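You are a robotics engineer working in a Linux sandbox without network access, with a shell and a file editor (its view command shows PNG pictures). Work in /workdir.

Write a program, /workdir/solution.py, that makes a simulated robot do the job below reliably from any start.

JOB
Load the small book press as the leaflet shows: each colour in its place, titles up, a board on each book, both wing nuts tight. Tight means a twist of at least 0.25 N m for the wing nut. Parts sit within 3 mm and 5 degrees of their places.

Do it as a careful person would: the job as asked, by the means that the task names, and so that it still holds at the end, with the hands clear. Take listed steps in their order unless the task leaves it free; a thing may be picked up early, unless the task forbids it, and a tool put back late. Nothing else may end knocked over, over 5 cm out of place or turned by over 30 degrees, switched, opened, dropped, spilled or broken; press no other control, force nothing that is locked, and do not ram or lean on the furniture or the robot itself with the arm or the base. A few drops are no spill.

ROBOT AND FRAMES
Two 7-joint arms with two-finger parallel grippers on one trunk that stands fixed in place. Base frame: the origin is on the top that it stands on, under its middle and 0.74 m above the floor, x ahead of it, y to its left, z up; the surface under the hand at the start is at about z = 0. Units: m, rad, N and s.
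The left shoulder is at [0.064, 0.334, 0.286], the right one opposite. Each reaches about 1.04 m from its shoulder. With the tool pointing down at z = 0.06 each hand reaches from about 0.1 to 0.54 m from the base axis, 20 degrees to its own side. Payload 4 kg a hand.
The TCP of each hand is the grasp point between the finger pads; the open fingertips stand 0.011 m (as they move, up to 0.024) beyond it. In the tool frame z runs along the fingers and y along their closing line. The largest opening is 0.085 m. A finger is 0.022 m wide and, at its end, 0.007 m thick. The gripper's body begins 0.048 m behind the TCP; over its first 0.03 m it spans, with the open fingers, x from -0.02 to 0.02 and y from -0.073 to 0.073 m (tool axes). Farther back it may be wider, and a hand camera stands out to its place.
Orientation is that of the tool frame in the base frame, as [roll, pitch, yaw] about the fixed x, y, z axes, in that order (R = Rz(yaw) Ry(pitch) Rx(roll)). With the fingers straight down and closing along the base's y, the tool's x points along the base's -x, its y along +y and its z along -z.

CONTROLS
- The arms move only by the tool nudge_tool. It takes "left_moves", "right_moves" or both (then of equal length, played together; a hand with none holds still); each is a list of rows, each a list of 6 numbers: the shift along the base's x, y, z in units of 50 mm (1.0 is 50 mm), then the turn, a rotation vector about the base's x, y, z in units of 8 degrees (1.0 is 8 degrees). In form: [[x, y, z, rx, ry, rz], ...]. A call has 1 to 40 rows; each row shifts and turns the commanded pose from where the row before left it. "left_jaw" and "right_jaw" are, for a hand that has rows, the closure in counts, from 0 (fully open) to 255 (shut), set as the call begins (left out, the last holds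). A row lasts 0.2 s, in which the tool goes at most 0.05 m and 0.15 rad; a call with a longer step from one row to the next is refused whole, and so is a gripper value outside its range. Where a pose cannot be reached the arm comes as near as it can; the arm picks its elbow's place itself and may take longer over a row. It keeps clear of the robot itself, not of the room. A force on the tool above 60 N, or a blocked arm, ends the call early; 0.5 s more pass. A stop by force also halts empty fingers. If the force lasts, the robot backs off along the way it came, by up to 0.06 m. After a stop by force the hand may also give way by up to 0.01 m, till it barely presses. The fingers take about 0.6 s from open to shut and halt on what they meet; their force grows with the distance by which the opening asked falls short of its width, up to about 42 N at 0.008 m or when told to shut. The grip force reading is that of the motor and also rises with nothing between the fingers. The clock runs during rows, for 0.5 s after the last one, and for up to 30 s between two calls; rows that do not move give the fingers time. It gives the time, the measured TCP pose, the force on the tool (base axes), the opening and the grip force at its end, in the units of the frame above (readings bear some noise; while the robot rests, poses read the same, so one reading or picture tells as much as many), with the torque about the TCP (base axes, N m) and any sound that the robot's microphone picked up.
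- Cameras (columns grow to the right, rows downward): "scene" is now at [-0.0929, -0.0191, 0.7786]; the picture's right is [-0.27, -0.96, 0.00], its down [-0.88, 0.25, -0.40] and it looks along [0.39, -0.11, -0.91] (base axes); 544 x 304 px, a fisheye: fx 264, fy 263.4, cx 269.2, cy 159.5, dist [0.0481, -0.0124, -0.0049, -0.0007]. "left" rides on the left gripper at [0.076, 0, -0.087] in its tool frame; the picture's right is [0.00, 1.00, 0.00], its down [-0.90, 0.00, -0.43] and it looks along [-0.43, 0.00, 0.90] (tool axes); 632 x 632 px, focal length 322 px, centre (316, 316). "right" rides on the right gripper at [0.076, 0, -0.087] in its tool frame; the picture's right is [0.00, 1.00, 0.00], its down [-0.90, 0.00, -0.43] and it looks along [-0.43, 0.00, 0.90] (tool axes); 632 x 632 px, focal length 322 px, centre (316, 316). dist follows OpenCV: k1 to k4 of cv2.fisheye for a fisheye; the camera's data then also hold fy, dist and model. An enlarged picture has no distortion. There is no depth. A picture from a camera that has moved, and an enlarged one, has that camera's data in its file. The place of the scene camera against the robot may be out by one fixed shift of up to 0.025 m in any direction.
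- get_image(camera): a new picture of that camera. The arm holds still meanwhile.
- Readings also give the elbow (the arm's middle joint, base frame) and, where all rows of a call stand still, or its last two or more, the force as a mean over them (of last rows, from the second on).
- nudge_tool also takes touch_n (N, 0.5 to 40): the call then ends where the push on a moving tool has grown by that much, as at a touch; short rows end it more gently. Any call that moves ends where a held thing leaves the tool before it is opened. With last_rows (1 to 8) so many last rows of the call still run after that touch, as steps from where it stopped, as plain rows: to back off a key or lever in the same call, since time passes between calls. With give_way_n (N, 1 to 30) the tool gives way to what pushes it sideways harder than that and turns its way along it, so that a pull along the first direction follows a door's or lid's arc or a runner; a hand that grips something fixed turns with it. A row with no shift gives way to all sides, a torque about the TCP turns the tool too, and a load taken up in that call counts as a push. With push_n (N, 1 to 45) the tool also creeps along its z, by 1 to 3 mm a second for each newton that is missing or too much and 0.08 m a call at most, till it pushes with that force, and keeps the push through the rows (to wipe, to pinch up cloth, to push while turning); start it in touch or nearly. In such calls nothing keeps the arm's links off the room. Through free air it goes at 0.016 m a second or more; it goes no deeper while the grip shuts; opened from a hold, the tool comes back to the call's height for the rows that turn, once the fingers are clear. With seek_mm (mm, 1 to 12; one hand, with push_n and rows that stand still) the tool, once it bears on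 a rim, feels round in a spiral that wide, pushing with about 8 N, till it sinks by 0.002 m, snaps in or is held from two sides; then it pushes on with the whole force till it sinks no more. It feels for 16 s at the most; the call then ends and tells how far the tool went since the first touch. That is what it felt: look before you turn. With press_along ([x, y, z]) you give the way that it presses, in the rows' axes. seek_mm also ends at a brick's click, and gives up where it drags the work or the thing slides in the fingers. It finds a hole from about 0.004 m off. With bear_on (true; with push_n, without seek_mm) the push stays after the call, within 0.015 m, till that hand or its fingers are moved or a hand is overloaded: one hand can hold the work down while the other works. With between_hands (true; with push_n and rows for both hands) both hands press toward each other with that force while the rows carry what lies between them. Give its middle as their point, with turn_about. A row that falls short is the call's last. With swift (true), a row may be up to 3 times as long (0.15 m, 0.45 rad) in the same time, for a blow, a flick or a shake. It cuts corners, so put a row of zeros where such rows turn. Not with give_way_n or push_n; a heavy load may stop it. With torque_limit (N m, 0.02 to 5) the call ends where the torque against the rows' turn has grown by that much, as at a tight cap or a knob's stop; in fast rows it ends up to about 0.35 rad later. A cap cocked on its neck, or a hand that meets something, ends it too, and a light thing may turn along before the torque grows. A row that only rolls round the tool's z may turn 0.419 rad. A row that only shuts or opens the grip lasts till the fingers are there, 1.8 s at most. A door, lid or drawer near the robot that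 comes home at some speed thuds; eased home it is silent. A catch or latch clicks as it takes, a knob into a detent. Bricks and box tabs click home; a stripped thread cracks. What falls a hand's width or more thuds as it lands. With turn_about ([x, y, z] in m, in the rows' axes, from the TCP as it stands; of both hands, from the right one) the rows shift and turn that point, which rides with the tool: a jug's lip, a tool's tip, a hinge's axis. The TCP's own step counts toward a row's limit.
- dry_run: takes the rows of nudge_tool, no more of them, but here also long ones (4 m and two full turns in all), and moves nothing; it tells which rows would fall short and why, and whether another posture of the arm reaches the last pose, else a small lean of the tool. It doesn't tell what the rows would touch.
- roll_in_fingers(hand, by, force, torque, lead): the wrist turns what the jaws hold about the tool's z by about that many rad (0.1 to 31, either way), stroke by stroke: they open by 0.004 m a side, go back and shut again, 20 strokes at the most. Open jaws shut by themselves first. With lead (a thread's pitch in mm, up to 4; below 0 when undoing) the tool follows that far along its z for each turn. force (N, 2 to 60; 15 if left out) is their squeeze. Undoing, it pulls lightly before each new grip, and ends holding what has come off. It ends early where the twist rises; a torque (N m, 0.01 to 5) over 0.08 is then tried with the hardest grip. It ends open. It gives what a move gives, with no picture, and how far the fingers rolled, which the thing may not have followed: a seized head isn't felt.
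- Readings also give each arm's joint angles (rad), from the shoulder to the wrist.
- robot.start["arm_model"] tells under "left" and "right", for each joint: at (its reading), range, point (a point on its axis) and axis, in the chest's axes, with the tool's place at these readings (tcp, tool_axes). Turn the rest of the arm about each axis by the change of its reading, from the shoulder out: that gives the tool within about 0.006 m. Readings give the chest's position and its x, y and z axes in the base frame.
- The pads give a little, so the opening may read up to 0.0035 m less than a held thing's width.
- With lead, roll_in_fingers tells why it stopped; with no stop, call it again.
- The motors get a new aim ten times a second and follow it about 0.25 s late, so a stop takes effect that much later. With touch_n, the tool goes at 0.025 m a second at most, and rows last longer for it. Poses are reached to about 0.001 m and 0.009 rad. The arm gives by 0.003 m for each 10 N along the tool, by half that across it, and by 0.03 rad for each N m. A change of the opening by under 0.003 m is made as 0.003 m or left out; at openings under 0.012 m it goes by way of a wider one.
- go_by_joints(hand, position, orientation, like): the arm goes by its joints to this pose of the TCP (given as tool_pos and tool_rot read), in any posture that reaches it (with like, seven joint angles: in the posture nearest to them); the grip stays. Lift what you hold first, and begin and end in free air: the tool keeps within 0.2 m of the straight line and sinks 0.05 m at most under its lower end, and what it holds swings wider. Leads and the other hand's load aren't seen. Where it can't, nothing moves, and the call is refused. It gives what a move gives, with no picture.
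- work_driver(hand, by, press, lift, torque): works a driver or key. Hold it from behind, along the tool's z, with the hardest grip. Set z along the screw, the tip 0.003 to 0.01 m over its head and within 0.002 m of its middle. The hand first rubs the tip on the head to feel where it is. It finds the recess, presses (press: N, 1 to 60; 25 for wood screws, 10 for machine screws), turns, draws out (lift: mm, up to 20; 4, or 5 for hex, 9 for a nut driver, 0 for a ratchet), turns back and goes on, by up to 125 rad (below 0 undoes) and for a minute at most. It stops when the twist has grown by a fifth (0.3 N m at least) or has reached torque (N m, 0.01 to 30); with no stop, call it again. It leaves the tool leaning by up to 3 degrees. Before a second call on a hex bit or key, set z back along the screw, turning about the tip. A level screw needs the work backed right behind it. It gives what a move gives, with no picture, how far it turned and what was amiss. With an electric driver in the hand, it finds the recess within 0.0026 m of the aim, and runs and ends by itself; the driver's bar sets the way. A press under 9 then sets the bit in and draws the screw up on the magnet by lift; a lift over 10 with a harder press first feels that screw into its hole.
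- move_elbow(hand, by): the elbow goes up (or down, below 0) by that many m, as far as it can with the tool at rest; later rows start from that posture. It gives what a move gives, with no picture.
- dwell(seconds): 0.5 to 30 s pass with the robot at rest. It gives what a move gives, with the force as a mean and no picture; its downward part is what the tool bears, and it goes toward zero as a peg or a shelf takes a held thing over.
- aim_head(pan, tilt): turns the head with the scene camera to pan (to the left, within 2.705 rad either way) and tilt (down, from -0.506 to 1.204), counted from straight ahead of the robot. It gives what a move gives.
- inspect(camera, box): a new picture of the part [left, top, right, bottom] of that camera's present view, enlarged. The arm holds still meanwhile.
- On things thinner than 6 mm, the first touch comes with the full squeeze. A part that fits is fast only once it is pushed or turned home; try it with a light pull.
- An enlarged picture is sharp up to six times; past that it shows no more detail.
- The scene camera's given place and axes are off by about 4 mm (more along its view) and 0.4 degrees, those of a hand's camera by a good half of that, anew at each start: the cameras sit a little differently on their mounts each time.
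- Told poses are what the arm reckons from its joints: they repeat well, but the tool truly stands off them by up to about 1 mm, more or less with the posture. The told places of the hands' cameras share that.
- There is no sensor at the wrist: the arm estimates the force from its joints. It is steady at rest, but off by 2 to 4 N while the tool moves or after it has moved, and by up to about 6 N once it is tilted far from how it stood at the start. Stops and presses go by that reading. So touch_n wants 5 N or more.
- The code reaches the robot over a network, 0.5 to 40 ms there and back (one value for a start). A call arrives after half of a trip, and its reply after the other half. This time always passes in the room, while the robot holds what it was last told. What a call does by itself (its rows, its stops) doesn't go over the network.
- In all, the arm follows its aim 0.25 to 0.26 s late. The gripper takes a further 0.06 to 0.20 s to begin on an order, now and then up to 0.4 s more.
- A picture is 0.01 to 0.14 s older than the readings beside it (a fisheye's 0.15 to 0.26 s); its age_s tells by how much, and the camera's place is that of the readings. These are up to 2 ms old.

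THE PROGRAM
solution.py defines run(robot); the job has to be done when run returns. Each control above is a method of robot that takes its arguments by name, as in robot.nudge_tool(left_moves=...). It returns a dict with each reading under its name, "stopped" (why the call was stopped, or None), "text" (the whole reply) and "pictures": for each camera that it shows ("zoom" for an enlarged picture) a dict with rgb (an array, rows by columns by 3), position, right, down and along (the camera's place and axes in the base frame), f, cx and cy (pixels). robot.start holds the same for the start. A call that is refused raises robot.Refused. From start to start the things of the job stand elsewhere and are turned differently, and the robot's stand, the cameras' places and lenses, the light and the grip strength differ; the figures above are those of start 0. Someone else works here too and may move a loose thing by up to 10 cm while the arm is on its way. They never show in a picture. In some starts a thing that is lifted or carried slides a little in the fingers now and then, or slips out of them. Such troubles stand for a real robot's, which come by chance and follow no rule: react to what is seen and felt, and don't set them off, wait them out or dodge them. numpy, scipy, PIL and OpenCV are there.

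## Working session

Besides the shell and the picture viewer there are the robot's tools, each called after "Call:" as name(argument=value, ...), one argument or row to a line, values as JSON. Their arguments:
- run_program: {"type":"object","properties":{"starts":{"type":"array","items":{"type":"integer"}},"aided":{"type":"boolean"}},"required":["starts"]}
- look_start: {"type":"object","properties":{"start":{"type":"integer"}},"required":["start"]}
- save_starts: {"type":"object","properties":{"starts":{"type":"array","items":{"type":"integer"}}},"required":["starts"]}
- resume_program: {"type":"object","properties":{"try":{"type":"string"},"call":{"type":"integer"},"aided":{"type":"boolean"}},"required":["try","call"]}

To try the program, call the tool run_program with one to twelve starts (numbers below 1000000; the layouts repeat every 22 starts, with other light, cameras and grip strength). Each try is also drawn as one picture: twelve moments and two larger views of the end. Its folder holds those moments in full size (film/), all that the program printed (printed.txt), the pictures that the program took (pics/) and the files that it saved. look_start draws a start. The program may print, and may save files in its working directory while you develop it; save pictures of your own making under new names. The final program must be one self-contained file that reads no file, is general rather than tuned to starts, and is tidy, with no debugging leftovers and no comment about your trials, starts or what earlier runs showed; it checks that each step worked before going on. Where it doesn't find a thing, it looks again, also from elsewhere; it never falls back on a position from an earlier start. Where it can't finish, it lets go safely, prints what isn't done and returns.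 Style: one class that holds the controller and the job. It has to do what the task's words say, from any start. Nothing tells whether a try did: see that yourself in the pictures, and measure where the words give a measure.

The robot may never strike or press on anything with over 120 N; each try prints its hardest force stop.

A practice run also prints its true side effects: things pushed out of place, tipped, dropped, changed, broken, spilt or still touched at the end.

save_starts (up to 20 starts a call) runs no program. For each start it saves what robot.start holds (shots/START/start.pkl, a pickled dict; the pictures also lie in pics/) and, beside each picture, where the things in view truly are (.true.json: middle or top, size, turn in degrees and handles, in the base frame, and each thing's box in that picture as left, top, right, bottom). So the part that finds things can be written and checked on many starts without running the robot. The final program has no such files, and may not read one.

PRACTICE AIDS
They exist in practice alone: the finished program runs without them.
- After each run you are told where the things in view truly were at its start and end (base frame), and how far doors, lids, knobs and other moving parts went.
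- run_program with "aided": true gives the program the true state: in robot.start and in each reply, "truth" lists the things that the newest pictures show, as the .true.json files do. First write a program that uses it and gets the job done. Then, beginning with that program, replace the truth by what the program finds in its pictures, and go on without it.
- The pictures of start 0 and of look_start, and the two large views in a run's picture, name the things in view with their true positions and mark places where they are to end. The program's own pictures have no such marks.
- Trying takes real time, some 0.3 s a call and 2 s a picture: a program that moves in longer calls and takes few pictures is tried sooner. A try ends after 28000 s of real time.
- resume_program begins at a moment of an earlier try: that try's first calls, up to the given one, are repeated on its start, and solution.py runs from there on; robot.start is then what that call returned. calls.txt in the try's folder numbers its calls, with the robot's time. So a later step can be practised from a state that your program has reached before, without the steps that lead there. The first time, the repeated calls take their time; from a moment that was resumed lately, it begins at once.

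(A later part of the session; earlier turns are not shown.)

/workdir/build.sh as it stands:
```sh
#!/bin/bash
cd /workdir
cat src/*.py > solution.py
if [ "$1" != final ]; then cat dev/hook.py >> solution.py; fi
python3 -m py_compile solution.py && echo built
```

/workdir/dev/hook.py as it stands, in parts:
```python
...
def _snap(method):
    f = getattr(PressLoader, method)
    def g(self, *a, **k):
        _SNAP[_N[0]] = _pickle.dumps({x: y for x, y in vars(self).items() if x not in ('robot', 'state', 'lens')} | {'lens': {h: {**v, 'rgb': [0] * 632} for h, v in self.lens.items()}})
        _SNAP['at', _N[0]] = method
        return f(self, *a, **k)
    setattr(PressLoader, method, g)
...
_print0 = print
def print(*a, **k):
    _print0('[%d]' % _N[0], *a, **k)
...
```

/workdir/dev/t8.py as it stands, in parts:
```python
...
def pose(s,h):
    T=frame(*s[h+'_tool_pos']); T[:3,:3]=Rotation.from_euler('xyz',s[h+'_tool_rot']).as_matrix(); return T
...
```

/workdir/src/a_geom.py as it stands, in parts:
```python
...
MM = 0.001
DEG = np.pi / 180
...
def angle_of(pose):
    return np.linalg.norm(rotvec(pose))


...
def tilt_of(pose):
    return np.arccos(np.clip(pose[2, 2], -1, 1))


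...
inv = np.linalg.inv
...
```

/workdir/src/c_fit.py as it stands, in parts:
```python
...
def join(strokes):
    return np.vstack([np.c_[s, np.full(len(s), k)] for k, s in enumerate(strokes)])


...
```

```bash
cd /workdir && sed -n 1,420p src/e_job.py
```

```text
# ---------------------------------------------------------------- the job

class Failed(Exception):
    """A step that did not work; the text says what was wrong."""


def camera_of(picture):
    pose = frame(*picture["position"])
    axes = np.array([picture["right"], picture["down"], picture["along"]])
    pose[:3, :3] = Rotation.from_matrix(axes.T).as_matrix()
    return pose


def in_units(rows):
    """Rows given in m and rad, as the robot takes them."""
    return (np.array(rows) / np.repeat([0.05, 8 * DEG], 3)).tolist()


def without(items, item):
    return [each for each in items if each is not item]


def other_than(hand):
    return next(each for each in HANDS if each != hand)


class PressLoader:
    """Drives both arms and their cameras through the leaflet's steps."""

    def __init__(self, robot):
        self.robot, self.state = robot, robot.start
        self.lens = robot.start["pictures"]
        self.aim = {hand: self.tool(hand) for hand in HANDS}  # the commanded poses
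        self.mount = {hand: inv(self.tool(hand)) @ camera_of(self.lens[hand]) for hand in HANDS}
        self.mend = {hand: np.eye(4) for hand in HANDS}  # how each camera truly sits on its mount
        self.cast = {hand: np.zeros(2, np.float32) for hand in HANDS}
        self.press = {}  # its pose as each arm reckons it
        self.area = None  # the corners of the rectangle in which the press and the parts were found
        self.spots = []  # the parts as they lay at first: there one may be put down
        self.loose = []  # the parts that have been seen lying about
        self.missed = []  # those that a close look did not bear out
        self.blocked = []  # the grips at which a finger met something
        self.todo, self.loaded = list(places()), []
        self.tries = Counter()
        self.errand = None  # what a hand is in the middle of
        self.tight = False

    # ------------------------------------------------------------ readings and moves

    def tool(self, hand):
        pose = frame(*self.state[f"{hand}_tool_pos"])
        pose[:3, :3] = Rotation.from_euler("xyz", self.state[f"{hand}_tool_rot"]).as_matrix()
        return pose

    def width(self, hand):
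        return self.state[f"{hand}_grip_width"]

    def holds(self, hand, width):
        return width - 4.5 * MM < self.width(hand) < width + 2 * MM

    def roll(self, hand):
        """The wrist's roll, counted on past half a turn."""
        joint = -HANDS[hand] * self.state[f"{hand}_joint angles"][6]
        return joint + wrap(wrist_roll(hand, self.tool(hand)) - joint)

    def torque(self, hand):
        """The torque about the upright, as the mean of a few readings."""
        readings = [self.state[f"{hand}_wrist_torque"][2]]
        for _ in range(2):
            self.nudge(hand, np.zeros((1, 6)))
            readings.append(self.state[f"{hand}_wrist_torque"][2])
        return np.mean(readings)

    def nudge(self, hand, rows, opening=None, **options):
        """Plays rows given in m and rad; tells whether they ran to their end."""
        if opening is not None:
            options[f"{hand}_jaw"] = int(np.clip(round((1 - opening / OPEN) * 255), 0, 255))
        for first in range(0, len(rows), 40):
            batch = np.array(rows[first:first + 40], float)
            self.state = self.robot.nudge_tool(**{f"{hand}_moves": in_units(batch)}, **options)
            if self.state["stopped"]:
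                self.aim[hand] = self.tool(hand)
                return False
            for row in batch:
                self.aim[hand] = screw(self.aim[hand][:3, 3] + row[:3], row[3:]) @ screw([0, 0, 0], rotvec(self.aim[hand]))
        return True

    def rows_to(self, hand, goals, stride, swing=0.14):
        """Rows along straight lines through the goals; the wrist turns the way that its range allows."""
        rows, start = [], self.aim[hand]
        heading = self.roll(hand) + bearing(hand, start)
        for goal in goals:
            turn = wrist_roll(hand, goal) + bearing(hand, goal) - heading
            lean = rotvec(goal @ inv(frame(yaw=turn) @ start))
            shift = goal[:3, 3] - start[:3, 3]
            n = int(max(np.linalg.norm(shift) / stride, np.hypot(turn, np.linalg.norm(lean)) / swing)) + 1
            poses = [screw([0, 0, 0], lean * k / n) @ frame(yaw=turn * k / n) for k in range(n + 1)]
            rows += [np.r_[shift / n, rotvec(b @ inv(a))] for a, b in zip(poses, poses[1:])] + [np.zeros(6)]
            start, heading = goal, heading + turn
        return rows

    def move(self, hand, *goals, opening=None, stride=0.03):
        """Moves through free air."""
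        self.nudge(hand, self.rows_to(hand, goals, stride), opening)
        self.aim[hand] = self.tool(hand)
        error = inv(goals[-1]) @ self.tool(hand)
        if self.state["stopped"] or np.linalg.norm(error[:3, 3]) > 6 * MM or angle_of(error) > 0.06:
            raise Failed(f"the {hand} hand did not get to its aim ({self.state['stopped'] or 'out of reach'})")

    def lower(self, hand, goal, stride=1 * MM, force=7):
        """Goes down to the goal or to a touch; tells how far above the goal it ended."""
        self.nudge(hand, self.rows_to(hand, [goal], stride), touch_n=force)
        return self.tool(hand)[2, 3] - goal[2, 3]

    def descend(self, hand, goal):
        """Goes over the goal and feels its way down to it."""
        self.move(hand, raised(goal, self.aim[hand][2, 3] - goal[2, 3]))
        if self.lower(hand, goal, 5 * MM, 10) > 3 * MM or self.state["stopped"]:
            raise Failed(f"the {hand} hand was stopped on its way down")

    def travel(self, hand, goal, opening=None):
        """Goes straight up, over everything, and straight down to the goal."""
        up, over = overhead(self.aim[hand]), overhead(goal)
        self.move(hand, up, over, opening=opening)
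        if over[2, 3] > goal[2, 3] + 1 * MM:
            self.descend(hand, goal)

    def reaches(self, hand, *goals):
        """Whether the arm could travel to the goals, one after the other."""
        stops = [overhead(self.aim[hand])] + [pose for goal in goals for pose in (overhead(goal), goal, overhead(goal))]
        rows = [row for row in self.rows_to(hand, stops, 0.25, 0.8) if row.any()]
        try:
            reply = self.robot.dry_run(**{f"{hand}_moves": in_units(rows)})
        except self.robot.Refused:
            return False
        return not any("fall short" in key for key in reply)

    def settle(self, hand, goal, points, within):
        """Corrects the pose until points of the tool's frame are within a distance of their aims."""
        for _ in range(5):
            if np.linalg.norm((carry(self.tool(hand), points) - carry(goal, points))[:, :2], axis=1).max() < within:
                return
            self.aim[hand] = self.tool(hand)
            self.move(hand, goal)

    def spin(self, hand, angle, step, **options):
        """Rolls the tool about its own axis, clockwise as seen from above."""
        n = int(np.ceil(abs(angle) / step))
        row = np.r_[np.zeros(3), self.aim[hand][:3, 2] * angle / n]
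        return self.nudge(hand, [row] * n + [np.zeros(6)], **options)

    def jaws(self, hand, opening):
        self.nudge(hand, np.zeros((3, 6)), opening)

    def release(self, hand, opening):
        """Opens the fingers and draws the hand straight up."""
        self.jaws(hand, opening)
        self.move(hand, raised(self.aim[hand], min(LOOK_HEIGHT, max(0, 0.2 - self.aim[hand][2, 3]))), stride=0.02)

    def park(self, hand):
        """Takes a hand to its own side, from where it sees its tray."""
        goal = frame(0.33, self.press[hand][1, 3] + 0.33 * HANDS[hand], 0.27) @ DOWN
        if np.linalg.norm(self.tool(hand) - goal) > 0.05:
            self.travel(hand, goal, OPEN)

    # ------------------------------------------------------------ seeing

    def look(self, hand, points=None):
        """A picture from a hand's camera, enlarged to show the points if there are any."""
        if points is None:
            picture = self.robot.get_image(camera=hand)["pictures"][hand]
        else:
            lens, side = self.lens[hand], len(self.lens[hand]["rgb"])
            seen = carry(inv(self.tool(hand) @ self.mount[hand] @ self.mend[hand]), points)
            uv = np.clip([lens["cx"], lens["cy"]] + lens["f"] * seen[:, :2] / np.maximum(seen[:, 2:], 0.01), 0, side)
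            half = int(np.clip(np.ptp(uv, axis=0).max() / 2 + 12, side / 12 + 1, side / 2))
            u, v = np.clip((uv.min(0) + uv.max(0)) / 2, half, side - half).astype(int).tolist()
            picture = self.robot.inspect(camera=hand, box=[u - half, v - half, u + half, v + half])["pictures"]["zoom"]
        view = SimpleNamespace(image=picture["rgb"].astype(np.float32), camera=camera_of(picture) @ self.mend[hand],
                               f=picture["f"], centre=np.array([picture["cx"], picture["cy"]]) - 0.5,
                               clear=np.ones(picture["rgb"].shape[:2], bool), blurred={}, cast=self.cast[hand])
        for box in hand_corners(round(self.width(hand), 3))[:-2]:
            hide(view, carry(self.tool(hand), box))
        return view

    def look_at(self, hand, name, pose):
        return self.look(hand, box_of(pose, size_of(name) + [0.02, 0.02, 0]))

    def orbit(self, hand, point, points, rolls=(-2.1, 0, 2.1)):
        """Pictures of the points from several sides, with the hand over a point."""
        self.park(other_than(hand))
        views = []
        for roll in rolls:
            over = pointing_down(hand, [*point[:2], CARRY_HEIGHT], roll)
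            self.travel(hand, pointing_down(hand, carry(over, [0.02, 0, 0]), roll), OPEN)
            views.append(self.look(hand, points))
        return views

    def fit_press(self, views, pose, reach=4 * MM):
        return fit(views, pose, press_model(self.loaded), [0.008, 0.008, 0.0007, 0.002, 0.002, 0.06], reach)

    def see_press(self, hand, views):
        """The press's pose as the pictures show it."""
        found = self.fit_press(views, self.press[hand])
        if found.support < SURE:
            raise Failed("the press is not where it was")
        if apart(found.pose @ frame(POST_X), self.press[hand] @ frame(POST_X)) > 1.5 * MM:
            change = level(found.pose) @ inv(self.press[hand])
            self.press = {each: change @ self.press[each] for each in HANDS}
        return found.pose

    def find_press(self):
        """Looks over the table from several places until the press shows."""
        for hand, y in (("left", 0.05), ("right", -0.15), ("left", 0.3), ("right", -0.4)):
            other = other_than(hand)
            self.travel(other, frame(0.33, np.clip(y + 0.45 * HANDS[other], -0.55, 0.55), 0.31) @ DOWN, OPEN)
            self.travel(hand, frame(0.33, y, 0.31) @ DOWN, OPEN)
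            view = self.look(hand)
            for score, pose in search(view, press_stencil(not self.loaded), 0.0, [0.35, y], [0.2, 0.3], 3):
                found = self.fit_press([view], pose, 6 * MM)
                if score > (0.15 if self.loaded else 0.35) and found.support > 0.6:
                    self.press = {each: frame(*found.pose[:2, 3], 0, yaw_of(found.pose)) for each in HANDS}
                    return
        raise Failed("the press is nowhere to be seen")

    def calibrate(self, hand):
        """Finds how the camera sits on the hand, and its colour cast, from the press's paper patches."""
        press = self.press[hand]
        patches = np.vstack([corners(*PATCH * 0.6, BASE[2], x=side * STACK_X) for side in (-1, 1)])
        views = self.orbit(hand, press[:2, 3], carry(press, patches), (-2.1, -0.7, 0.7, 2.1))
        found = fit(views, press, patches_model, [0.01, 0.01, 0.001, 0.002, 0.002, 0.1], 6 * MM,
                    mount_freedom=[0.002] * 3 + [0.003] * 3)
        if found.support < 0.6:
            raise Failed("the press is not where it was seen")
        self.mend[hand] = self.mend[hand] @ found.mend
        self.press[hand] = level(found.pose)
        paper = grid(np.array([-55, -42, -30, 30, 42, 55]) * MM, np.array([-25, -10, 5]) * MM, BASE[2])
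        tints = np.vstack([tint(view, colours_at(view, found.pose, paper)[0]) for view in views])
        self.cast[hand] = (self.cast[hand] + np.median(tints, 0) - PAPER_TINT).astype(np.float32)

    # ------------------------------------------------------------ keeping track of the loose parts

    def missing(self, name):
        return sum(each == name for each, _ in self.todo) - sum(part.name == name for part in self.loose)

    def believable(self, part):
        """Whether a part could lie there: near the work, not in the press's load, and not where one
        has been looked for in vain before."""
        middle, press = middle_of(part.name, part.pose), self.press["left"]
        load = [SimpleNamespace(name=name, pose=press @ place) for name, place in self.loaded]
        return ((self.area is None or np.all(np.abs(np.clip(middle[:2], *self.area) - middle[:2]) < 0.12))
                and gaps(press, BASE, middle[None])[0] > 0 and not any(overlap(part, each) for each in load)
                and sum(each.name == part.name and overlap(part, each) for each in self.missed) < 2)

    def note(self, parts):
        """Lists freshly seen parts in the stead of older sightings that they contradict."""
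        fresh = sorted((part for part in parts if part.merit > SURE and self.believable(part)), key=lambda part: -part.merit)
        older, self.loose = self.loose, []
        for part in fresh + older:
            if self.missing(part.name) > 0 and not any(overlap(part, each) for each in self.loose):
                self.loose.append(part)

    def survey(self, names):
        """Looks over both trays, and then closely at whatever may be a missing part."""
        guesses = []
        for hand in HANDS:
            self.park(hand)
        for hand in HANDS:
            view = self.look(hand)
            guesses += [SimpleNamespace(name=name, pose=pose, score=score, hand=hand) for name in names
                        for score, pose in search(view, part_stencil(name), TRAY_FLOOR, [0.35, view.camera[1, 3]],
                                                  [0.16, 0.25], 10 if name == "board" else 5)]
        for guess in sorted(guesses, key=lambda guess: -guess.score):
            if self.missing(guess.name) > 0 and self.believable(guess) and not any(overlap(guess, each) for each in self.loose):
                view = self.look_at(guess.hand, guess.name, guess.pose)
                self.note([measure([view], guess.name, guess.pose, [0.005, 0.005, 0.002, 0.01, 0.01, 0.15], 3 * MM)])

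    def hunt(self, name, point):
        """Looks from several sides for a part that may lie, lean or stand anyhow near a point."""
        point, half = np.clip(point[:2], *self.area), 0.12 if name == "beam" else 0.11
        hand = self.hands_for(point)[0]
        views = self.orbit(hand, point, corners(half + 0.03, half + 0.03, 0.02, *point))
        tops = [box_of(pose, size)[:, 2].max() for pose, size in self.solids(hand, posts=False)
                if gaps(pose, size, np.r_[point, pose[2, 3]][None])[0] < half]
        floors = [TRAY_FLOOR] + list(np.unique(np.round(np.array(tops) / 0.008)) * 0.008)
        ways = [(rest, TRAY_FLOOR) for rest in RESTS[kind_of(name)][1:]] + [((0, 0), floor) for floor in floors]
        guesses = [guess for (rest, floor), view in product(ways, views)
                   for guess in search(view, part_stencil(name, rest), floor, point, half, 6 if name == "board" else 2)]
        parts = []
        for _, pose in sorted(guesses, key=lambda guess: -guess[0]):
            guess = SimpleNamespace(name=name, pose=pose)
            if len(parts) < 60 and not any(part.merit > 0.7 and overlap(guess, part) for part in parts):
                parts.append(measure(views, name, pose, [0.01, 0.01, 0.01, 0.25, 0.25, 0.25], 7 * MM))
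        self.note(parts)

    def locate(self, name):
        """The loose parts of a name, the highest first; they are looked for if none is known."""
        if not any(part.name == name for part in self.loose):
            self.survey([name])
        low, high = self.area
        for x, y in product(np.array([0.5, 0, 1]), np.linspace(0, 1, 6)):
            if not any(part.name == name for part in self.loose):
                self.hunt(name, low + [x, y] * (high - low))
        parts = [part for part in self.loose if part.name == name]
        if not parts:
            raise Failed(f"the {name} is nowhere to be seen")
        return sorted(parts, key=lambda part: -round(middle_of(name, part.pose)[2] / 0.006))

    # ------------------------------------------------------------ choosing a grip

    def hands_for(self, point):
        return sorted(HANDS, key=lambda hand: HANDS[hand] * (self.press[hand][1, 3] - point[1]))

    def solids(self, hand, but=None, posts=True):
        """The press, its load and the loose parts, as boxes with their poses."""
        press = self.press[hand]
        solids = [(press, BASE), (press @ frame(0, FENCE_Y, BASE[2]), FENCE)]
        solids += [(press @ frame(side * POST_X), np.array([7 * MM, 7 * MM, POST_TOP])) for side in (-1, 1) if posts]
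        solids += [(press @ place, size_of(name)) for name, place in self.loaded]
        return solids + [(part.pose, size_of(part.name)) for part in without(self.loose, but)]

    def obstacles(self, hand, but=None):
        return np.vstack([cloud(pose, size) for pose, size in self.solids(hand, but)])

    def covered(self, name, pose):
        """Whether a loose part lies on a part in this pose."""
        size = size_of(name)
        return any(middle_of(each.name, each.pose)[2] > middle_of(name, pose)[2] + 4 * MM
                   and gaps(raised(pose, 6 * MM), size, cloud(each.pose, size_of(each.name))).min() < -1 * MM
                   for each in self.loose)

    def effort(self, hand, tool):
        """What a pose costs the arm, and for reaching out to where other things may stand."""
        cost = strain(hand, tool)
        if cost >= NO_WAY:
            return cost
        points = carry(tool, hand_corners(OPEN)).reshape(-1, 3)
        beyond = np.abs(np.clip(points[:, :2], *self.area) - points[:, :2]).max(1)
        excess = (beyond - np.minimum(0.07 + 0.7 * points[:, 2], 0.17)).max()
        return cost + strain(hand, overhead(tool)) + max(0, excess) / 0.015

    def plan(self, hand, part, goals, exact):
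        """Chooses a grip on a part and one of the goals for it, which come with their costs."""
        if self.covered(part.name, part.pose):
            return None
        points = self.obstacles(hand, part)
        goals = [goal for goal in goals if exact or gaps(goal[0], size_of(part.name), points).min() > 4 * MM]
        options = []
        for grip in grips(kind_of(part.name)):
            take = part.pose @ grip.pose
            cost = grip.awkward + self.effort(hand, take) if grip.exact or not exact else NO_WAY
            if cost < NO_WAY and not any(apart(take, each) < 0.045 and abs(take[:3, 1] @ each[:3, 1]) > 0.9 for each in self.blocked):
                cost += crowding(part.name, part.pose, grip, points)
                options += [(cost + extra + self.effort(hand, goal @ grip.pose), grip, goal)
                            for goal, extra in goals if cost < NO_WAY]
        queue = [(cost, number, False) for number, (cost, _, _) in enumerate(options) if cost < NO_WAY]
        heapq.heapify(queue)
        refusals = 0
        while queue and queue[0][0] < NO_WAY and refusals < 12:
            cost, number, complete = heapq.heappop(queue)
            _, grip, goal = options[number]
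            if not complete:
                heapq.heappush(queue, (cost + crowding(part.name, goal, grip, points), number, True))
                continue
            self.park(other_than(hand))
            if self.reaches(hand, part.pose @ grip.pose, goal @ grip.pose):
                return SimpleNamespace(hand=hand, part=part, grip=grip, goal=goal)
            refusals += 1
        return None

    # ------------------------------------------------------------ taking a part

    def confirm(self, hand, part):
        """Measures a part from close by, and forgets it if it is not there."""
        view = self.look_at(hand, part.name, part.pose)
        found = measure([view], part.name, part.pose, [0.005, 0.005, 0.001, 0.007, 0.007, 0.1])
        if found.merit < 0.8 * SURE:
            self.loose, self.missed = without(self.loose, part), self.missed + [part]
            raise Failed(f"the {part.name} is not where it was seen")
        change = inv(part.pose) @ found.pose
        part.pose = level(found.pose) if tilt_of(found.pose) < 1.5 * DEG else found.pose
        return change

    def take(self, plan):
        """Grips a part and tells where it is in the tool's frame, or nothing if it needs a new plan."""
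        hand, part, grip = plan.hand, plan.part, plan.grip
        opening = min(grip.width + 10 * MM, OPEN)
        self.errand = SimpleNamespace(hand=hand, name=part.name, width=grip.width, opening=opening, origin=None)
        self.travel(hand, raised(part.pose @ grip.pose, LOOK_HEIGHT), opening)
        if angle_of(self.confirm(hand, part)) > 12 * DEG:
            self.errand = None
            return None
        goal = part.pose @ grip.pose
        self.move(hand, raised(goal, LOOK_HEIGHT))
        short = self.lower(hand, goal, 4 * MM)
        if np.linalg.norm(self.confirm(hand, part)[:3, 3]) > 4 * MM:
            raise Failed(f"the {part.name} has shifted")
        if short > 1.5 * MM:  # a finger stands on something, such as a tray's rim
            growth = fingertip(grip.width) - fingertip(opening)
            if short + growth > size_of(part.name)[2] - TIP_RISE[kind_of(part.name)] - 2.5 * MM:
                self.blocked.append(goal)
                raise Failed(f"the fingers met something beside the {part.name}")
            self.move(hand, raised(self.tool(hand), growth))
        self.jaws(hand, grip.width - 10 * MM)
        self.loose = without(self.loose, part)
        if not self.holds(hand, grip.width):
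            raise Failed(f"the {part.name} is not in the fingers")
        self.errand.origin = self.tool(hand)
        held = inv(self.tool(hand)) @ part.pose
        return frame(y=-middle_of(part.name, held)[1]) @ held

    def in_hand(self, hand, view, name, held):
        """Measures where a held part is in the tool's frame; it may have slid or swung."""
        tool, closing = self.tool(hand), np.abs(held[1, :2])
        freedom = np.r_[0.005 - 0.002 * closing, 0.002, 0.012 + 0.04 * closing, {"nut": 0.1, "collar": 1e-6}.get(name, 0.03)]
        model = cover_model if name in BOOKS else MODELS[name]
        found = fit([view], tool @ held, model, freedom, 3 * MM)
        pivot = frame(z=fingertip(self.width(hand)) - 3 * MM)
```

```bash
cd /workdir && sed -n 421,900p src/e_job.py; cat dev/hook.py; cat dev/mkres.py
```

```text
        for slide, swing in product((0, 4 * MM), (0, -0.12, 0.12, -0.25, 0.25)):
            if found.support < 0.7:
                other = fit([view], tool @ pivot @ screw([0, 0, slide], [0, swing, 0]) @ inv(pivot) @ held, model, freedom)
                found = other if other.support > found.support + 0.1 else found
        if found.support < SURE:
            raise Failed(f"the {name} does not show in the fingers")
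        hide(view, box_of(found.pose, size_of(name)))
        return inv(tool) @ found.pose

    def put_down(self, hand, goal):
        """Lays what a hand holds on the table or in a tray."""
        self.travel(hand, raised(goal, 0.05))
        self.lower(hand, raised(goal, -3 * MM), 2 * MM)
        self.errand.origin, laid = None, self.tool(hand)
        self.release(hand, self.errand.opening)
        return laid

    def free_spots(self, hand, part, rests):
        """Poses in which a part could be laid where the like of it lay at first, with their costs."""
        spots = [spot.pose for spot in self.spots if np.all(size_of(spot.name)[:2] > size_of(part.name)[:2] - 5 * MM)
                 and all(apart(spot.pose, each.pose) > 0.035 for each in without(self.loose, part))]
        for spot, rest, yaw in product(sorted(spots, key=lambda spot: apart(spot, part.pose))[:3], rests, range(0, 360, 30)):
            pose = level(spot) @ frame(yaw=yaw * DEG) @ resting(part.name, *rest)
            outward = pose[:2, 3] - SHOULDER[:2] * [1, HANDS[hand]]
            facing_arm = abs(pose[:2, 2] @ outward) / np.linalg.norm(outward)
            yield pose, 3 * apart(spot, part.pose) + 0.5 * (yaw % 180 != 0) + 2 * facing_arm

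    def rearrange(self, part):
        """Moves a part to a free spot and lays it right side up; if it lies upside down, stands it on
        an edge for a start. Tells whether there was a way."""
        two_sided = kind_of(part.name) not in ("book", "nut")
        flat, on_edge = [(0, 0)] + [(180, 0)] * two_sided, [(90, 0), (-90, 0), (0, 90), (0, -90)]
        choices = [flat] + [on_edge[:2] if part.name == "nut" else on_edge] * int(tilt_of(part.pose) > 45 * DEG)
        for rests, hand in product(choices, self.hands_for(part.pose[:2, 3])):
            if plan := self.plan(hand, part, list(self.free_spots(hand, part, rests)), exact=False):
                if (held := self.take(plan)) is not None:
                    part.pose = self.put_down(hand, plan.goal @ inv(held)) @ held
                    self.loose.append(part)
                    self.errand = None
                return True
        return False

    # ------------------------------------------------------------ putting it in its place

    def stack(self, hand, name, held, place):
        """Lays a book or a board on its stack."""
        self.travel(hand, overhead(self.press[hand] @ place @ inv(held)))
        view = self.look(hand)
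        held = self.in_hand(hand, view, name, held)
        target = self.see_press(hand, [view]) @ place
        if crowding(name, target, SimpleNamespace(pose=inv(held), width=self.errand.width), self.obstacles(hand)) >= NO_WAY:
            raise Failed(f"the {name} has slid too far in the fingers")
        self.descend(hand, raised(target @ inv(held), 6 * MM))
        held = self.in_hand(hand, self.look(hand, box_of(self.tool(hand) @ held, size_of(name))), name, held)
        goal = target @ inv(held)
        self.move(hand, raised(goal, 3 * MM))
        for tries_left in (3, 2, 1, 0):
            self.lower(hand, raised(self.aim[hand], goal[2, 3] - self.tool(hand)[2, 3] - 1.5 * MM))
            miss = (self.tool(hand) @ held - target)[:3, 3]
            if np.hypot(*miss[:2]) < 0.8 * MM or not tries_left:
                break
            self.nudge(hand, [[0, 0, 3.5 * MM, 0, 0, 0], [*-0.8 * miss[:2], 0, 0, 0, 0], [0] * 6])
        if miss[2] > 2.5 * MM or not self.holds(hand, self.errand.width):
            raise Failed(f"the {name} did not come down on its stack")

    def sight_post(self, hand, name, held, top):
        """Holds a part beside the posts, and measures it and the tip of a post in one picture."""
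        aside = frame(0, 0.035, -0.012) if name == "beam" else frame(-0.04, 0, -0.012)
        self.travel(hand, self.press[hand] @ top @ inv(held) @ aside)
        press, side = self.press[hand], np.sign(top[0, 3])
        if name == "beam":
            view = self.look(hand)
            held = self.in_hand(hand, view, name, held)
            press = self.see_press(hand, [view])
            side = np.sign(carry(inv(press), view.camera[:3, 3])[0])
        tip, part = press @ frame(side * POST_X, 0, POST_TOP - 0.015), box_of(self.tool(hand) @ held, size_of(name))
        if name == "beam":
            view = self.look(hand, box_of(tip, np.array([0.06, 0.06, 0.015])))
            hide(view, part)
        else:
            view = self.look(hand, np.vstack([box_of(tip, np.full(3, 0.015)), part]))
            held = self.in_hand(hand, view, name, held)
        found = fit([view], press, lambda eye: join(post_strokes(eye, side * POST_X, POST_TOP - 14 * MM)),
                    [0.003, 0.003, 0.0004, 1e-6, 1e-6, 1e-6], 2.5 * MM)
        if found.support < 0.4:
            raise Failed("the post is not where it was")
        return found.pose, held

    def thread(self, hand, name, held, place):
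        """Lowers the beam, a collar or a nut over the posts as far as it slides; tells where it then is."""
        top = raised(place, POST_TOP - place[2, 3])
        for _ in range(3):
            press, held = self.sight_post(hand, name, held, top)
            goal = press @ top @ inv(held)
            self.move(hand, raised(goal, 8 * MM))
            holes = carry(held, [[side * POST_X * (name == "beam"), 0, 0] for side in (-1, 1)])
            self.settle(hand, raised(goal, 3 * MM), holes, 0.4 * MM)
            if self.lower(hand, raised(goal, -5.5 * MM)) < 2 * MM:
                break
        else:
            raise Failed(f"the {name} does not go over the post")
        if name == "nut":
            depth = 11 * MM - self.lower(hand, raised(goal, -11 * MM), force=6)
            return raised(press @ top, -depth)
        goal = press @ place @ inv(held)
        self.lower(hand, raised(goal, 3 * MM), 3 * MM, 10)
        if self.lower(hand, raised(goal, -2 * MM)) > 5 * MM or not self.holds(hand, self.errand.width):
            raise Failed(f"the {name} did not come down to its place")
        return press @ place

    def review(self, hand, views, entries):
        """Measures loaded parts; one that does not lie in its place is to be done again."""
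        press = self.see_press(hand, views)
        for entry in entries:
            name, place = entry
            part = measure(views, name, press @ place, [0.005, 0.005, 0.001, 0.005, 0.005, 0.1])
            error = inv(press @ place) @ part.pose
            tolerance = min(1.3 + 0.4 * self.tries[len(self.loaded) - 1], 2.6) * MM
            if part.merit < 0.8 * SURE or np.hypot(*error[:2, 3]) > tolerance or angle_of(error) > 3.5 * DEG:
                if len(views) == 1:
                    return self.review(hand, self.orbit_press(hand), entries)
                self.loaded, self.todo = without(self.loaded, entry), [entry] + self.todo
                self.note([part])
                if part.merit <= SURE:
                    self.hunt(name, part.pose[:2, 3])

    def orbit_press(self, hand):
        return self.orbit(hand, self.press[hand][:2, 3], box_of(self.press[hand], np.r_[BASE[:2], POST_TOP]))

    def load(self, name, place):
        """Takes a part to its place, or else does what has to be done before it can be."""
        parts = self.locate(name)
        plans = (self.plan(hand, part, [(self.press[hand] @ place @ turned(name, *turn), 0) for turn in ALIKE[kind_of(name)]], True)
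                 for part in parts for hand in self.hands_for(part.pose[:2, 3]))
        plan = next(filter(None, plans), None)
        if plan is None:
            nearest = sorted(without(self.loose, parts[0]), key=lambda part: apart(part.pose, parts[0].pose))
            if not any(self.rearrange(part) for part in parts[:1] + nearest[:3]):
                self.blocked = []
                raise Failed(f"there is no way to grip the {name}")
            return
        if (held := self.take(plan)) is None:
            return
        hand, placed = plan.hand, inv(self.press[plan.hand]) @ plan.goal
        if kind_of(name) in SLABS:
            self.stack(hand, name, held, placed)
        else:
            pose = self.thread(hand, name, held, placed)
        self.errand.origin = None
        self.loaded.append(self.todo.pop(0))
        if name == "nut":
            self.twist(hand, pose, 7 * np.pi, 0.2)
        else:
            self.release(hand, plan.grip.width + 8 * MM)
            self.review(hand, [self.look(hand, box_of(self.press[hand], BASE))], self.loaded[-1:])
        self.errand = None

    # ------------------------------------------------------------ the wing nuts

    def see_nut(self, hand, entry):
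        """The pose of a nut on its post. Its height shows in where the post's tip stands in its bore."""
        seat = self.press[hand] @ entry[1]
        self.travel(hand, pointing_down(hand, [*seat[:2, 3], CARRY_HEIGHT + 0.01], 0.7), PAST_WINGS)
        view = self.look(hand, box_of(seat, np.array([0.052, 0.052, 0.03])))
        nut = nut_on_post(view, seat)
        if nut is None:
            self.loaded, self.todo = without(self.loaded, entry), [entry]
            raise Failed("a wing nut is not on its post")
        return nut

    def twist(self, hand, nut, angle, step):
        """Turns a nut by its hub, stroke by stroke, until it resists; tells the torque that it then holds."""
        self.errand = SimpleNamespace(hand=hand, name=None, opening=PAST_WINGS, origin=None)
        self.jaws(hand, PAST_WINGS)
        grip = min((nut @ frame(z=TIP_RISE["nut"] + fingertip(2 * HUB_RADIUS), yaw=yaw) @ DOWN for yaw in (0, np.pi)),
                   key=lambda grip: abs(wrist_roll(hand, grip) - 0.7))
        self.descend(hand, grip)
        self.settle(hand, grip, np.zeros((1, 3)), 0.4 * MM)
        idle, torque = self.torque(hand), None
        while angle > 0.05 and torque is None:
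            if self.roll(hand) < -1.2:
                self.spin(hand, -np.pi, 0.4)
            self.jaws(hand, 0)
            if not self.holds(hand, 2 * HUB_RADIUS):
                raise Failed("the wing nut is not in the fingers")
            stroke_angle = min(angle, self.roll(hand) + np.pi / 2)
            self.nudge(hand, [[0, 0, -THREAD_PITCH * stroke_angle / (2 * np.pi), 0, 0, 0]])
            if not self.spin(hand, stroke_angle, step, torque_limit=TWIST_LIMIT):
                torque = self.torque(hand)
            self.jaws(hand, PAST_WINGS)
            angle -= stroke_angle
        idle = (idle + self.torque(hand)) / 2
        self.move(hand, overhead(self.aim[hand]), stride=0.02)
        return 0.0 if torque is None else torque - idle

    def tighten(self):
        """Runs both nuts down to just over their collars, then tightens them by turns so that the beam stays level."""
        nuts = self.loaded[-2:]
        hand = min(HANDS, key=lambda hand: max(abs(np.linalg.norm(from_shoulder(hand, self.press[hand] @ place @ DOWN)) - 0.45)
                                               for _, place in nuts))
        self.park(other_than(hand))
        tight_in_a_row = 0
        for visit in range(30):
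            entry = nuts[visit % 2]
            nut = self.see_nut(hand, entry)
            gap = nut[2, 3] - (self.press[hand] @ entry[1])[2, 3]
            if gap > 0.6 * MM:
                torque = self.twist(hand, nut, (gap - 0.1 * MM) / THREAD_PITCH * 2 * np.pi, 0.2)
            else:
                torque = self.twist(hand, nut, 70 * DEG, 0.06)
            tight_in_a_row = tight_in_a_row + 1 if torque > TWIST_TIGHT and gap < 1.5 * MM else 0
            if tight_in_a_row == 2:
                self.tight, self.errand = True, None
                return
        raise Failed("the wing nuts do not come tight")

    # ------------------------------------------------------------ the whole job

    def prepare(self):
        self.find_press()
        for hand in HANDS:
            self.calibrate(hand)
        self.survey(dict(self.todo))
        points = np.array([part.pose[:2, 3] for part in self.loose] + [self.press["left"][:2, 3]])
        self.area = points.min(0), points.max(0)
        self.spots = [SimpleNamespace(name=part.name, pose=part.pose) for part in self.loose]

    def let_go(self):
        """Puts back what a hand still holds, and draws the hand up; tells where a part may be now."""
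        hand, origin = self.errand.hand, self.errand.origin
        if origin is not None and self.holds(hand, self.errand.width):
            return self.put_down(hand, origin)[:2, 3]
        self.release(hand, self.errand.opening)
        return self.tool(hand)[:2, 3]

    def recover(self):
        """After a setback: lets go, looks where the part has got to, and checks the press and its load."""
        point = self.let_go()
        errand, self.errand = self.errand, None
        if errand.name and self.missing(errand.name) > 0:
            self.hunt(errand.name, point)
        views = self.orbit_press(errand.hand)
        if self.fit_press(views, self.press[errand.hand]).support < SURE:
            self.find_press()
            views = self.orbit_press(errand.hand)
        self.review(errand.hand, views, [entry for entry in self.loaded[-3:] if self.uppermost(entry)])

    def uppermost(self, entry):
        name, place = entry
        return (kind_of(name) in SLABS and not self.covered(name, self.press["left"] @ place)
                and not any(over[2, 3] > place[2, 3] and over[0, 3] * place[0, 3] >= 0 for _, over in self.loaded))

    def work(self):
        while not self.tight:
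            step = len(self.loaded) if self.spots else "start"
            self.tries[step] += 1
            try:
                if self.errand:
                    self.recover()
                elif not self.spots:
                    self.prepare()
                elif self.todo:
                    self.load(*self.todo[0])
                else:
                    self.tighten()
            except (Failed, self.robot.Refused) as failure:
                print(f"Setback: {failure}.")
                self.tries[step] += 4 * (self.errand is None)
            if self.tries[step] > 16 and not self.tight:
                return

    def run(self):
        self.work()
        try:
            if self.errand:
                self.let_go()
            for hand in self.press:
                self.park(hand)
        except (Failed, self.robot.Refused) as failure:
            print(f"The hands are not parked: {failure}.")
        if self.tight:
            print("The press is loaded and both wing nuts are tight.")
        else:
            print("Not done: " + "".join(f"load the {name}, " for name, _ in self.todo) + "tighten the wing nuts.")


def run(robot):
    PressLoader(robot).run()


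# ================= development hooks (not part of the final program)
import pickle as _pickle, traceback as _tb, time as _time
_LOG = []; _N = [0]; _FITS = []
class _Spy:
    def __init__(s, robot):
        s._r = robot; s.start = robot.start; s.Refused = robot.Refused
    def __getattr__(s, name):
        f = getattr(s._r, name)
        def call(**a):
            _N[0] += 1
            try:
                r = f(**a)
            except Exception as e:
                _LOG.append((_N[0], name, a, repr(e))); raise
            keep = {k: v for k, v in r.items() if k != 'pictures'}
            keep['pictures'] = {k: {**v, 'rgb': None} for k, v in (r.get('pictures') or {}).items()}
            _LOG.append((_N[0], name, a, keep))
            if r.get('stopped') and 'as much as was asked' not in str(r['stopped']): print('  #%d stopped: %s' % (_N[0], r['stopped']))
            return r
        return call
_fit0 = fit
def fit(views, pose, model, freedom, reach=4 * MM, mount_freedom=None):
    r = _fit0(views, pose, model, freedom, reach, mount_freedom)
    if len(views) == 1:
        v = views[0]; e = find_edges(v, r.pose, model, 0.7 * MM)
        if e is not None:
            _FITS.append(dict(n=_N[0], start=pose, pose=r.pose, support=r.support, doubt=r.doubt, camera=v.camera, f=v.f, centre=v.centre, cast=v.cast,
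                              clear=np.packbits(v.clear), uv=pixels(v, carry(inv(v.camera) @ r.pose, e.points)).astype(np.float32),
                              miss=misses(v, r.pose, e)[0].astype(np.float32), weight=e.weight.astype(np.float32), model=model.__qualname__))
    return r
_SNAP = {}
def _snap(method):
    f = getattr(PressLoader, method)
    def g(self, *a, **k):
        _SNAP[_N[0]] = _pickle.dumps({x: y for x, y in vars(self).items() if x not in ('robot', 'state', 'lens')} | {'lens': {h: {**v, 'rgb': [0] * 632} for h, v in self.lens.items()}})
        _SNAP['at', _N[0]] = method
        return f(self, *a, **k)
    setattr(PressLoader, method, g)
for _m in ('take', 'tighten'): _snap(_m)
_print0 = print
def print(*a, **k):
    _print0('[%d]' % _N[0], *a, **k)
_run0 = run
def run(robot):
    t = _time.process_time()
    try:
        _run0(_Spy(robot))
    except Exception:
        _print0(_tb.format_exc()[-1500:])
    _print0('calls', _N[0], 'cpu %.0f' % (_time.process_time() - t))
    _pickle.dump(dict(log=_LOG, snap=_SNAP, fits=_FITS, start={k: v for k, v in robot.start.items() if k != 'pictures'},
                      lens={k: {**v, 'rgb': None} for k, v in (robot.start.get('pictures') or {}).items()}), open('log.pkl', 'wb'))
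"""mkres.py RUN CALL [exp.py]: solution.py that resumes from the snapshot taken at that call"""
import sys,pickle,glob,base64,zlib,os
run=glob.glob('/workdir/runs/'+sys.argv[1]+'*')[0]
D=pickle.load(open(run+'/log.pkl','rb'))
if len(sys.argv)<3:
    print([(k[1],v) for k,v in D['snap'].items() if isinstance(k,tuple)]); sys.exit()
n=int(sys.argv[2])
src=''.join(open(f).read() for f in sorted(glob.glob('/workdir/src/*.py')))+open('/workdir/dev/hook.py').read()
src+='\nimport base64 as _b, zlib as _z\n_S=%r\n'%base64.b64encode(zlib.compress(D['snap'][n])).decode()
src+='''
def _restore(robot):
    x=PressLoader.__new__(PressLoader); x.robot,x.state=robot,robot.start
    vars(x).update(_pickle.loads(_z.decompress(_b.b64decode(_S)))); _N[0]=%d
    return x
def _run0(robot):
    _restore(robot).work()
'''%n
if len(sys.argv)>3: src+=open(sys.argv[3]).read()
open('/workdir/solution.py','w').write(src)
```

```bash
cd /workdir && python3 - <<'E'
s=open('dev/hook.py').read()
s=s.replace("for _m in ('take', 'tighten'): _snap(_m)","""for _m in ('load', 'recover', 'tighten'): _snap(_m)
_NOTES = []
def _wrap(method, say):
    f = getattr(PressLoader, method)
    def g(self, *a, **k):
        t = _time.process_time()
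        r = f(self, *a, **k)
        say(self, a, r, _time.process_time() - t)
        return r
    setattr(PressLoader, method, g)
_wrap('twist', lambda s, a, r, t: _NOTES.append('t%.1f:%.2f' % (a[2] / np.pi, r)))
_wrap('see_nut', lambda s, a, r, t: _NOTES.append('g%.2f' % (1e3 * (r[2, 3] - (s.press[a[0]] @ a[1][1])[2, 3]))))
_wrap('hunt', lambda s, a, r, t: print('hunt', a[0], np.round(a[1][:2], 3), '%.0fs' % t, [(np.round(p.pose[:3, 3], 3).tolist(), round(tilt_of(p.pose) / DEG), round(p.merit, 2)) for p in s.loose if p.name == a[0]][:2]))
_wrap('survey', lambda s, a, r, t: print('survey %.0fs' % t, len(s.loose), 'least merit %.2f' % min([p.merit for p in s.loose] + [1])))
_wrap('rearrange', lambda s, a, r, t: print('rearrange', a[0].name, r))
_measure0 = measure
def measure(views, name, pose, freedom, reach=4 * MM):
    r = _measure0(views, name, pose, freedom, reach)
    if _sys._getframe(1).f_code.co_name == 'review':
        e = inv(pose) @ r.pose
        _NOTES.append('%s %.1f,%.1f/%.1f/%.2f' % (name[:3], e[0, 3] * 1e3, e[1, 3] * 1e3, angle_of(e) / DEG, r.merit))
    return r""")
s=s.replace("import pickle as _pickle,","import sys as _sys, pickle as _pickle,")
s=s.replace("    _print0('calls', _N[0]","    _print0(' | '.join(_NOTES))\n    _print0('calls', _N[0]")
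open('dev/hook.py','w').write(s)
E
./build.sh
```

```text
built
```

Call:
run_program(
  starts=[8],
  aided=true,
)

```text
start 8: the program ran to its end; ended at 4678 s after 3198 calls; force stops 0; side effects: none; picture: runs/019_start8/film.png
truly, at the start (base frame, m): small book press middle [0.364, -0.134, 0.066], turned -92.0 degrees; miniature book middle [0.37, 0.17, 0.011], turned -88.0 degrees; pressing board middle [0.272, -0.328, 0.009], turned -92.0 degrees; miniature book middle [0.272, 0.252, 0.011], turned -93.0 degrees; pressing board middle [0.272, -0.41, 0.009], turned -89.0 degrees; miniature book middle [0.272, 0.088, 0.011], turned -89.0 degrees; pressing board middle [0.272, -0.492, 0.009], turned -87.0 degrees; miniature book middle [0.37, 0.088, 0.011], turned -88.0 degrees; pressing board middle [0.37, -0.328, 0.009], turned -92.0 degrees; miniature book middle [0.272, 0.17, 0.011], turned -93.0 degrees; pressing board middle [0.37, -0.41, 0.009], turned -89.0 degrees; miniature book middle [0.37, 0.252, 0.011], turned -89.0 degrees; pressing board middle [0.37, -0.492, 0.009], turned -87.0 degrees; press beam middle [0.453, -0.41, 0.013], turned -90.0 degrees; steel collar middle [0.45, 0.195, 0.009], turned -90.0 degrees; steel collar middle [0.45, 0.145, 0.009], turned -90.0 degrees
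truly, at the end (base frame, m): small book press middle [0.363, -0.135, 0.066], turned -92.0 degrees; miniature book middle [0.366, -0.092, 0.029], turned -92.0 degrees; pressing board middle [0.362, -0.177, 0.063], turned -92.0 degrees; miniature book middle [0.362, -0.177, 0.029], turned -92.0 degrees; pressing board middle [0.361, -0.176, 0.086], turned -93.0 degrees; miniature book middle [0.366, -0.093, 0.052], turned -93.0 degrees; pressing board middle [0.36, -0.176, 0.04], turned -92.0 degrees; miniature book middle [0.362, -0.176, 0.052], turned -93.0 degrees; pressing board middle [0.367, -0.094, 0.063], turned -92.0 degrees; miniature book middle [0.365, -0.093, 0.075], turned -93.0 degrees; pressing board middle [0.365, -0.092, 0.086], turned -92.0 degrees; miniature book middle [0.361, -0.177, 0.075], turned -92.0 degrees; pressing board middle [0.366, -0.092, 0.04], turned -93.0 degrees; press beam middle [0.363, -0.134, 0.099], turned 88.0 degrees; steel collar middle [0.358, -0.237, 0.113], turned -123.0 degrees; wing nut middle [0.359, -0.236, 0.13], turned -98.0 degrees
1 | g-0.69 | t0.4:0.51 | g-0.05 | t0.4:0.25 | g-0.67 | t0.4:0.32 | g-0.04 | t0.4:0.34 | g-0.58 | t0.4:0.22 | g0.01 | t0.4:0.24 | g-0.75 | t0.4:0.26 | g0.07 | t0.4:0.14 | g-0.69 | t0.4:0.29 | g0.04 | t0.4:0.39 | g-0.67 | t0.4:0.17 | g0.09 | t0.4:0.33 | g-0.76 | t0.4:0.41 | g0.07 | t0.4:0.23 | g-0.66 | t0.4:0.35 | g-0.11 | t0.4:0.16 | g-0.75 | t0.4:0.17 | g-0.39 | t0.4:0.30 | g-0.56 | t0.4:0.27 | g-0.03 | t0.4:0.20 | g-0.72 | t0.4:0.26 | g0.10 | t0.4:0.24 | g-0.65 | t0.4:0.31 | g0.05 | t0.4:0.21 | g-0.79 | t0.4:0.51 | g-0.27 | t0.4:0.31 | g-0.77 | t0.4:0.18 | g0.10 | t0.4:0.25 | g-0.73 | t0.4:0.25 | g0.02 | t0.4:0.13 | g-0.74 | t0.4:0.47 | g0.07 | t0.4:0.23 | g-0.58 | t0.4:0.32 | g-0.08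 | t0.4:0.23 | g-0.83 | t0.4:0.20 | g-0.05 | t0.4:0.28 | g-0.65 | t0.4:0.46 | g0.06 | t0.4:0.30 | g-0.63 | t0.4:0.15 | g-0.02 | t0.4:0.20 | g-0.71 | t0.4:0.25 | g0.07 | t0.4:0.21 | g-0.75 | t0.4:0.24 | g0.04 | t0.4:0.17 | g-0.89 | t0.4:0.35 | g0.07 | t0.4:0.40 | g-0.73 | t0.4:0.26 | g-0.06 | t0.4:0.15 | g-0.73 | t0.4:0.42 | g0.21 | t0.4:0.22 | g-0.69 | t0.4:0.27 | g-0.20 | t0.4:0.22 | g-0.57 | t0.4:0.38 | g0.02 | t0.4:0.20 | g-0.76 | t0.4:0.38 | g-0.08 | t0.4:0.30 | g-0.90 | t0.4:0.25 | g0.08 | t0.4:0.18 | g-0.79 | t0.4:0.28 | g0.06 | t0.4:0.31 | g-0.96 | t0.4:0.37 | g-0.07 | t0.4:0.27 | g-0.88 | t0.4:0.14 | g-0.17 | t0.4:0.29 | g-0.50 | t0.4:0.35 | g-0.05 | t0.4:0.28 | g-0.62 | t0.4:0.26 | g-0.13 | t0.4:0.28 | g-0.63 | t0.4:0.33 | g-0.00 | t0.4:0.22 | g-0.68 | t0.4:0.43 | g1.00 | t1.4:0.12 | g-0.54 | t0.4:0.20 | g0.06 | t0.4:0.43 | g-0.62 | t0.4:0.37 | g0.05 | t0.4:0.24 | g-0.63 | t0.4:0.32 | g0.05 | t0.4:0.34 | g-0.74 | t0.4:0.38 | g0.05 | t0.4:0.35 | g-0.75 | t0.4:0.22 | g-0.08 | t0.4:0.29 | g-0.55 | t0.4:0.36 | g0.22 | t0.4:0.41 | g-0.77 | t0.4:0.27 | g-0.02 | t0.4:0.17 | g-1.12 | t0.4:0.41 | g0.14 | t0.4:0.26 | g-0.60 | t0.4:0.22 | g0.15 | t0.4:0.31 | g-0.74 | t0.4:0.19 | g2.82 | t4.4:0.03 | g-0.51 | t0.4:0.29 | g0.21 | t0.4:0.34 | g-0.76 | t0.4:0.40 | g0.33 | t0.4:0.35 | g-0.72 | t0.4:0.25 | g-0.11 | t0.4:0.39 | g-0.68 | t0.4:0.29 | g0.32 | t0.4:0.34 | g-0.85 | t0.4:0.37 | g0.72 | t1.0:0.12 | g-0.74 | t0.4:0.25 | g0.27 | t0.4:0.24 | g-0.80 | t0.4:0.35 | g3.19 | t4.9:0.29 | g-0.81 | t0.4:0.30 | g0.41 | t0.4:0.32 | g-0.69 | t0.4:0.29 | g3.02 | t4.7:0.12 | g-0.82 | t0.4:0.36 | g3.26 | t5.1:0.42 | g-0.79 | t0.4:0.26 | g2.97 | t4.6:0.33 | g-0.96 | t0.4:0.26 | g3.32 | t5.1:0.45 | g-0.61 | t0.4:0.22 | g5.32 | t8.4:0.41 | g-0.71 | t0.4:0.48 | g0.80 | t1.1:0.51
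calls 3198 cpu 57
```

```bash
cd /workdir && head -c 2500 runs/019_start8/printed.txt; echo; ls runs/019_start8 | head; python3 dev/mkres.py 019
```

```text
[41] survey 3s 17 least merit 0.66
[148] Setback: the yellow is not where it was seen.
[156] hunt yellow [0.394 0.088] 5s [([0.306, 0.075, 0.004], 0, np.float64(1.0))]
[255] Setback: the black has slid too far in the fingers.
[267] hunt black [0.394 0.252] 5s [([0.371, 0.251, 0.004], 0, np.float64(0.99))]
[699]   #699 stopped: stopped in row 18 (right hand): the torque grew by the amount asked; the commanded pose is now the measured one
[720]   #720 stopped: stopped in row 10 (right hand): the torque grew by the amount asked; the commanded pose is now the measured one
[740]   #740 stopped: stopped in row 13 (right hand): the torque grew by the amount asked; the commanded pose is now the measured one
[756]   #756 stopped: stopped in row 14 (right hand): the torque grew by the amount asked; the commanded pose is now the measured one
[777]   #777 stopped: stopped in row 13 (right hand): the torque grew by the amount asked; the commanded pose is now the measured one
[807]   #807 stopped: stopped in row 13 (right hand): the torque grew by the amount asked; the commanded pose is now the measured one
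[823]   #823 stopped: stopped in row 12 (right hand): the torque grew by the amount asked; the commanded pose is now the measured one
[839]   #839 stopped: stopped in row 13 (right hand): the torque grew by the amount asked; the commanded pose is now the measured one
[855]   #855 stopped: stopped in row 13 (right hand): the torque grew by the amount asked; the commanded pose is now the measured one
[876]   #876 stopped: stopped in row 13 (right hand): the torque grew by the amount asked; the commanded pose is now the measured one
[894]   #894 stopped: stopped in row 17 (right hand): the torque grew by the amount asked; the commanded pose is now the measured one
[911]   #911 stopped: stopped in row 12 (right hand): the torque grew by the amount asked; the commanded pose is now the measured one
[927]   #927 stopped: stopped in row 13 (right hand): the torque grew by the amount asked; the commanded pose is now the measured one
[948]   #948 stopped: stopped in row 13 (right hand): the torque grew by the amount asked; the commanded pose is now the measured one
[965]   #965 stopped: stopped in row 17 (right hand): the torque grew by the amount asked; the commanded pose is now the measured one
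[983]   #983 stopped: stopped in row 13 (right hand): the torque grew by the amount asked; the commanded pose is now the measured one
[999]   #999 stopped: stopped in row 21 (right ha
calls.txt
film
film.png
log.pkl
pics
printed.txt
solution.py
[(41, 'load'), (60, 'load'), (79, 'load'), (101, 'load'), (120, 'load'), (140, 'load'), (148, 'recover'), (162, 'load'), (183, 'load'), (203, 'load'), (222, 'load'), (244, 'load'), (255, 'recover'), (273, 'load'), (294, 'load'), (314, 'load'), (335, 'load'), (361, 'load'), (382, 'load'), (403, 'load'), (470, 'load'), (533, 'tighten'), (1095, 'recover'), (1103, 'tighten'), (1632, 'recover'), (1640, 'tighten'), (2187, 'recover'), (2195, 'tighten'), (2724, 'recover'), (2732, 'tighten')]
```

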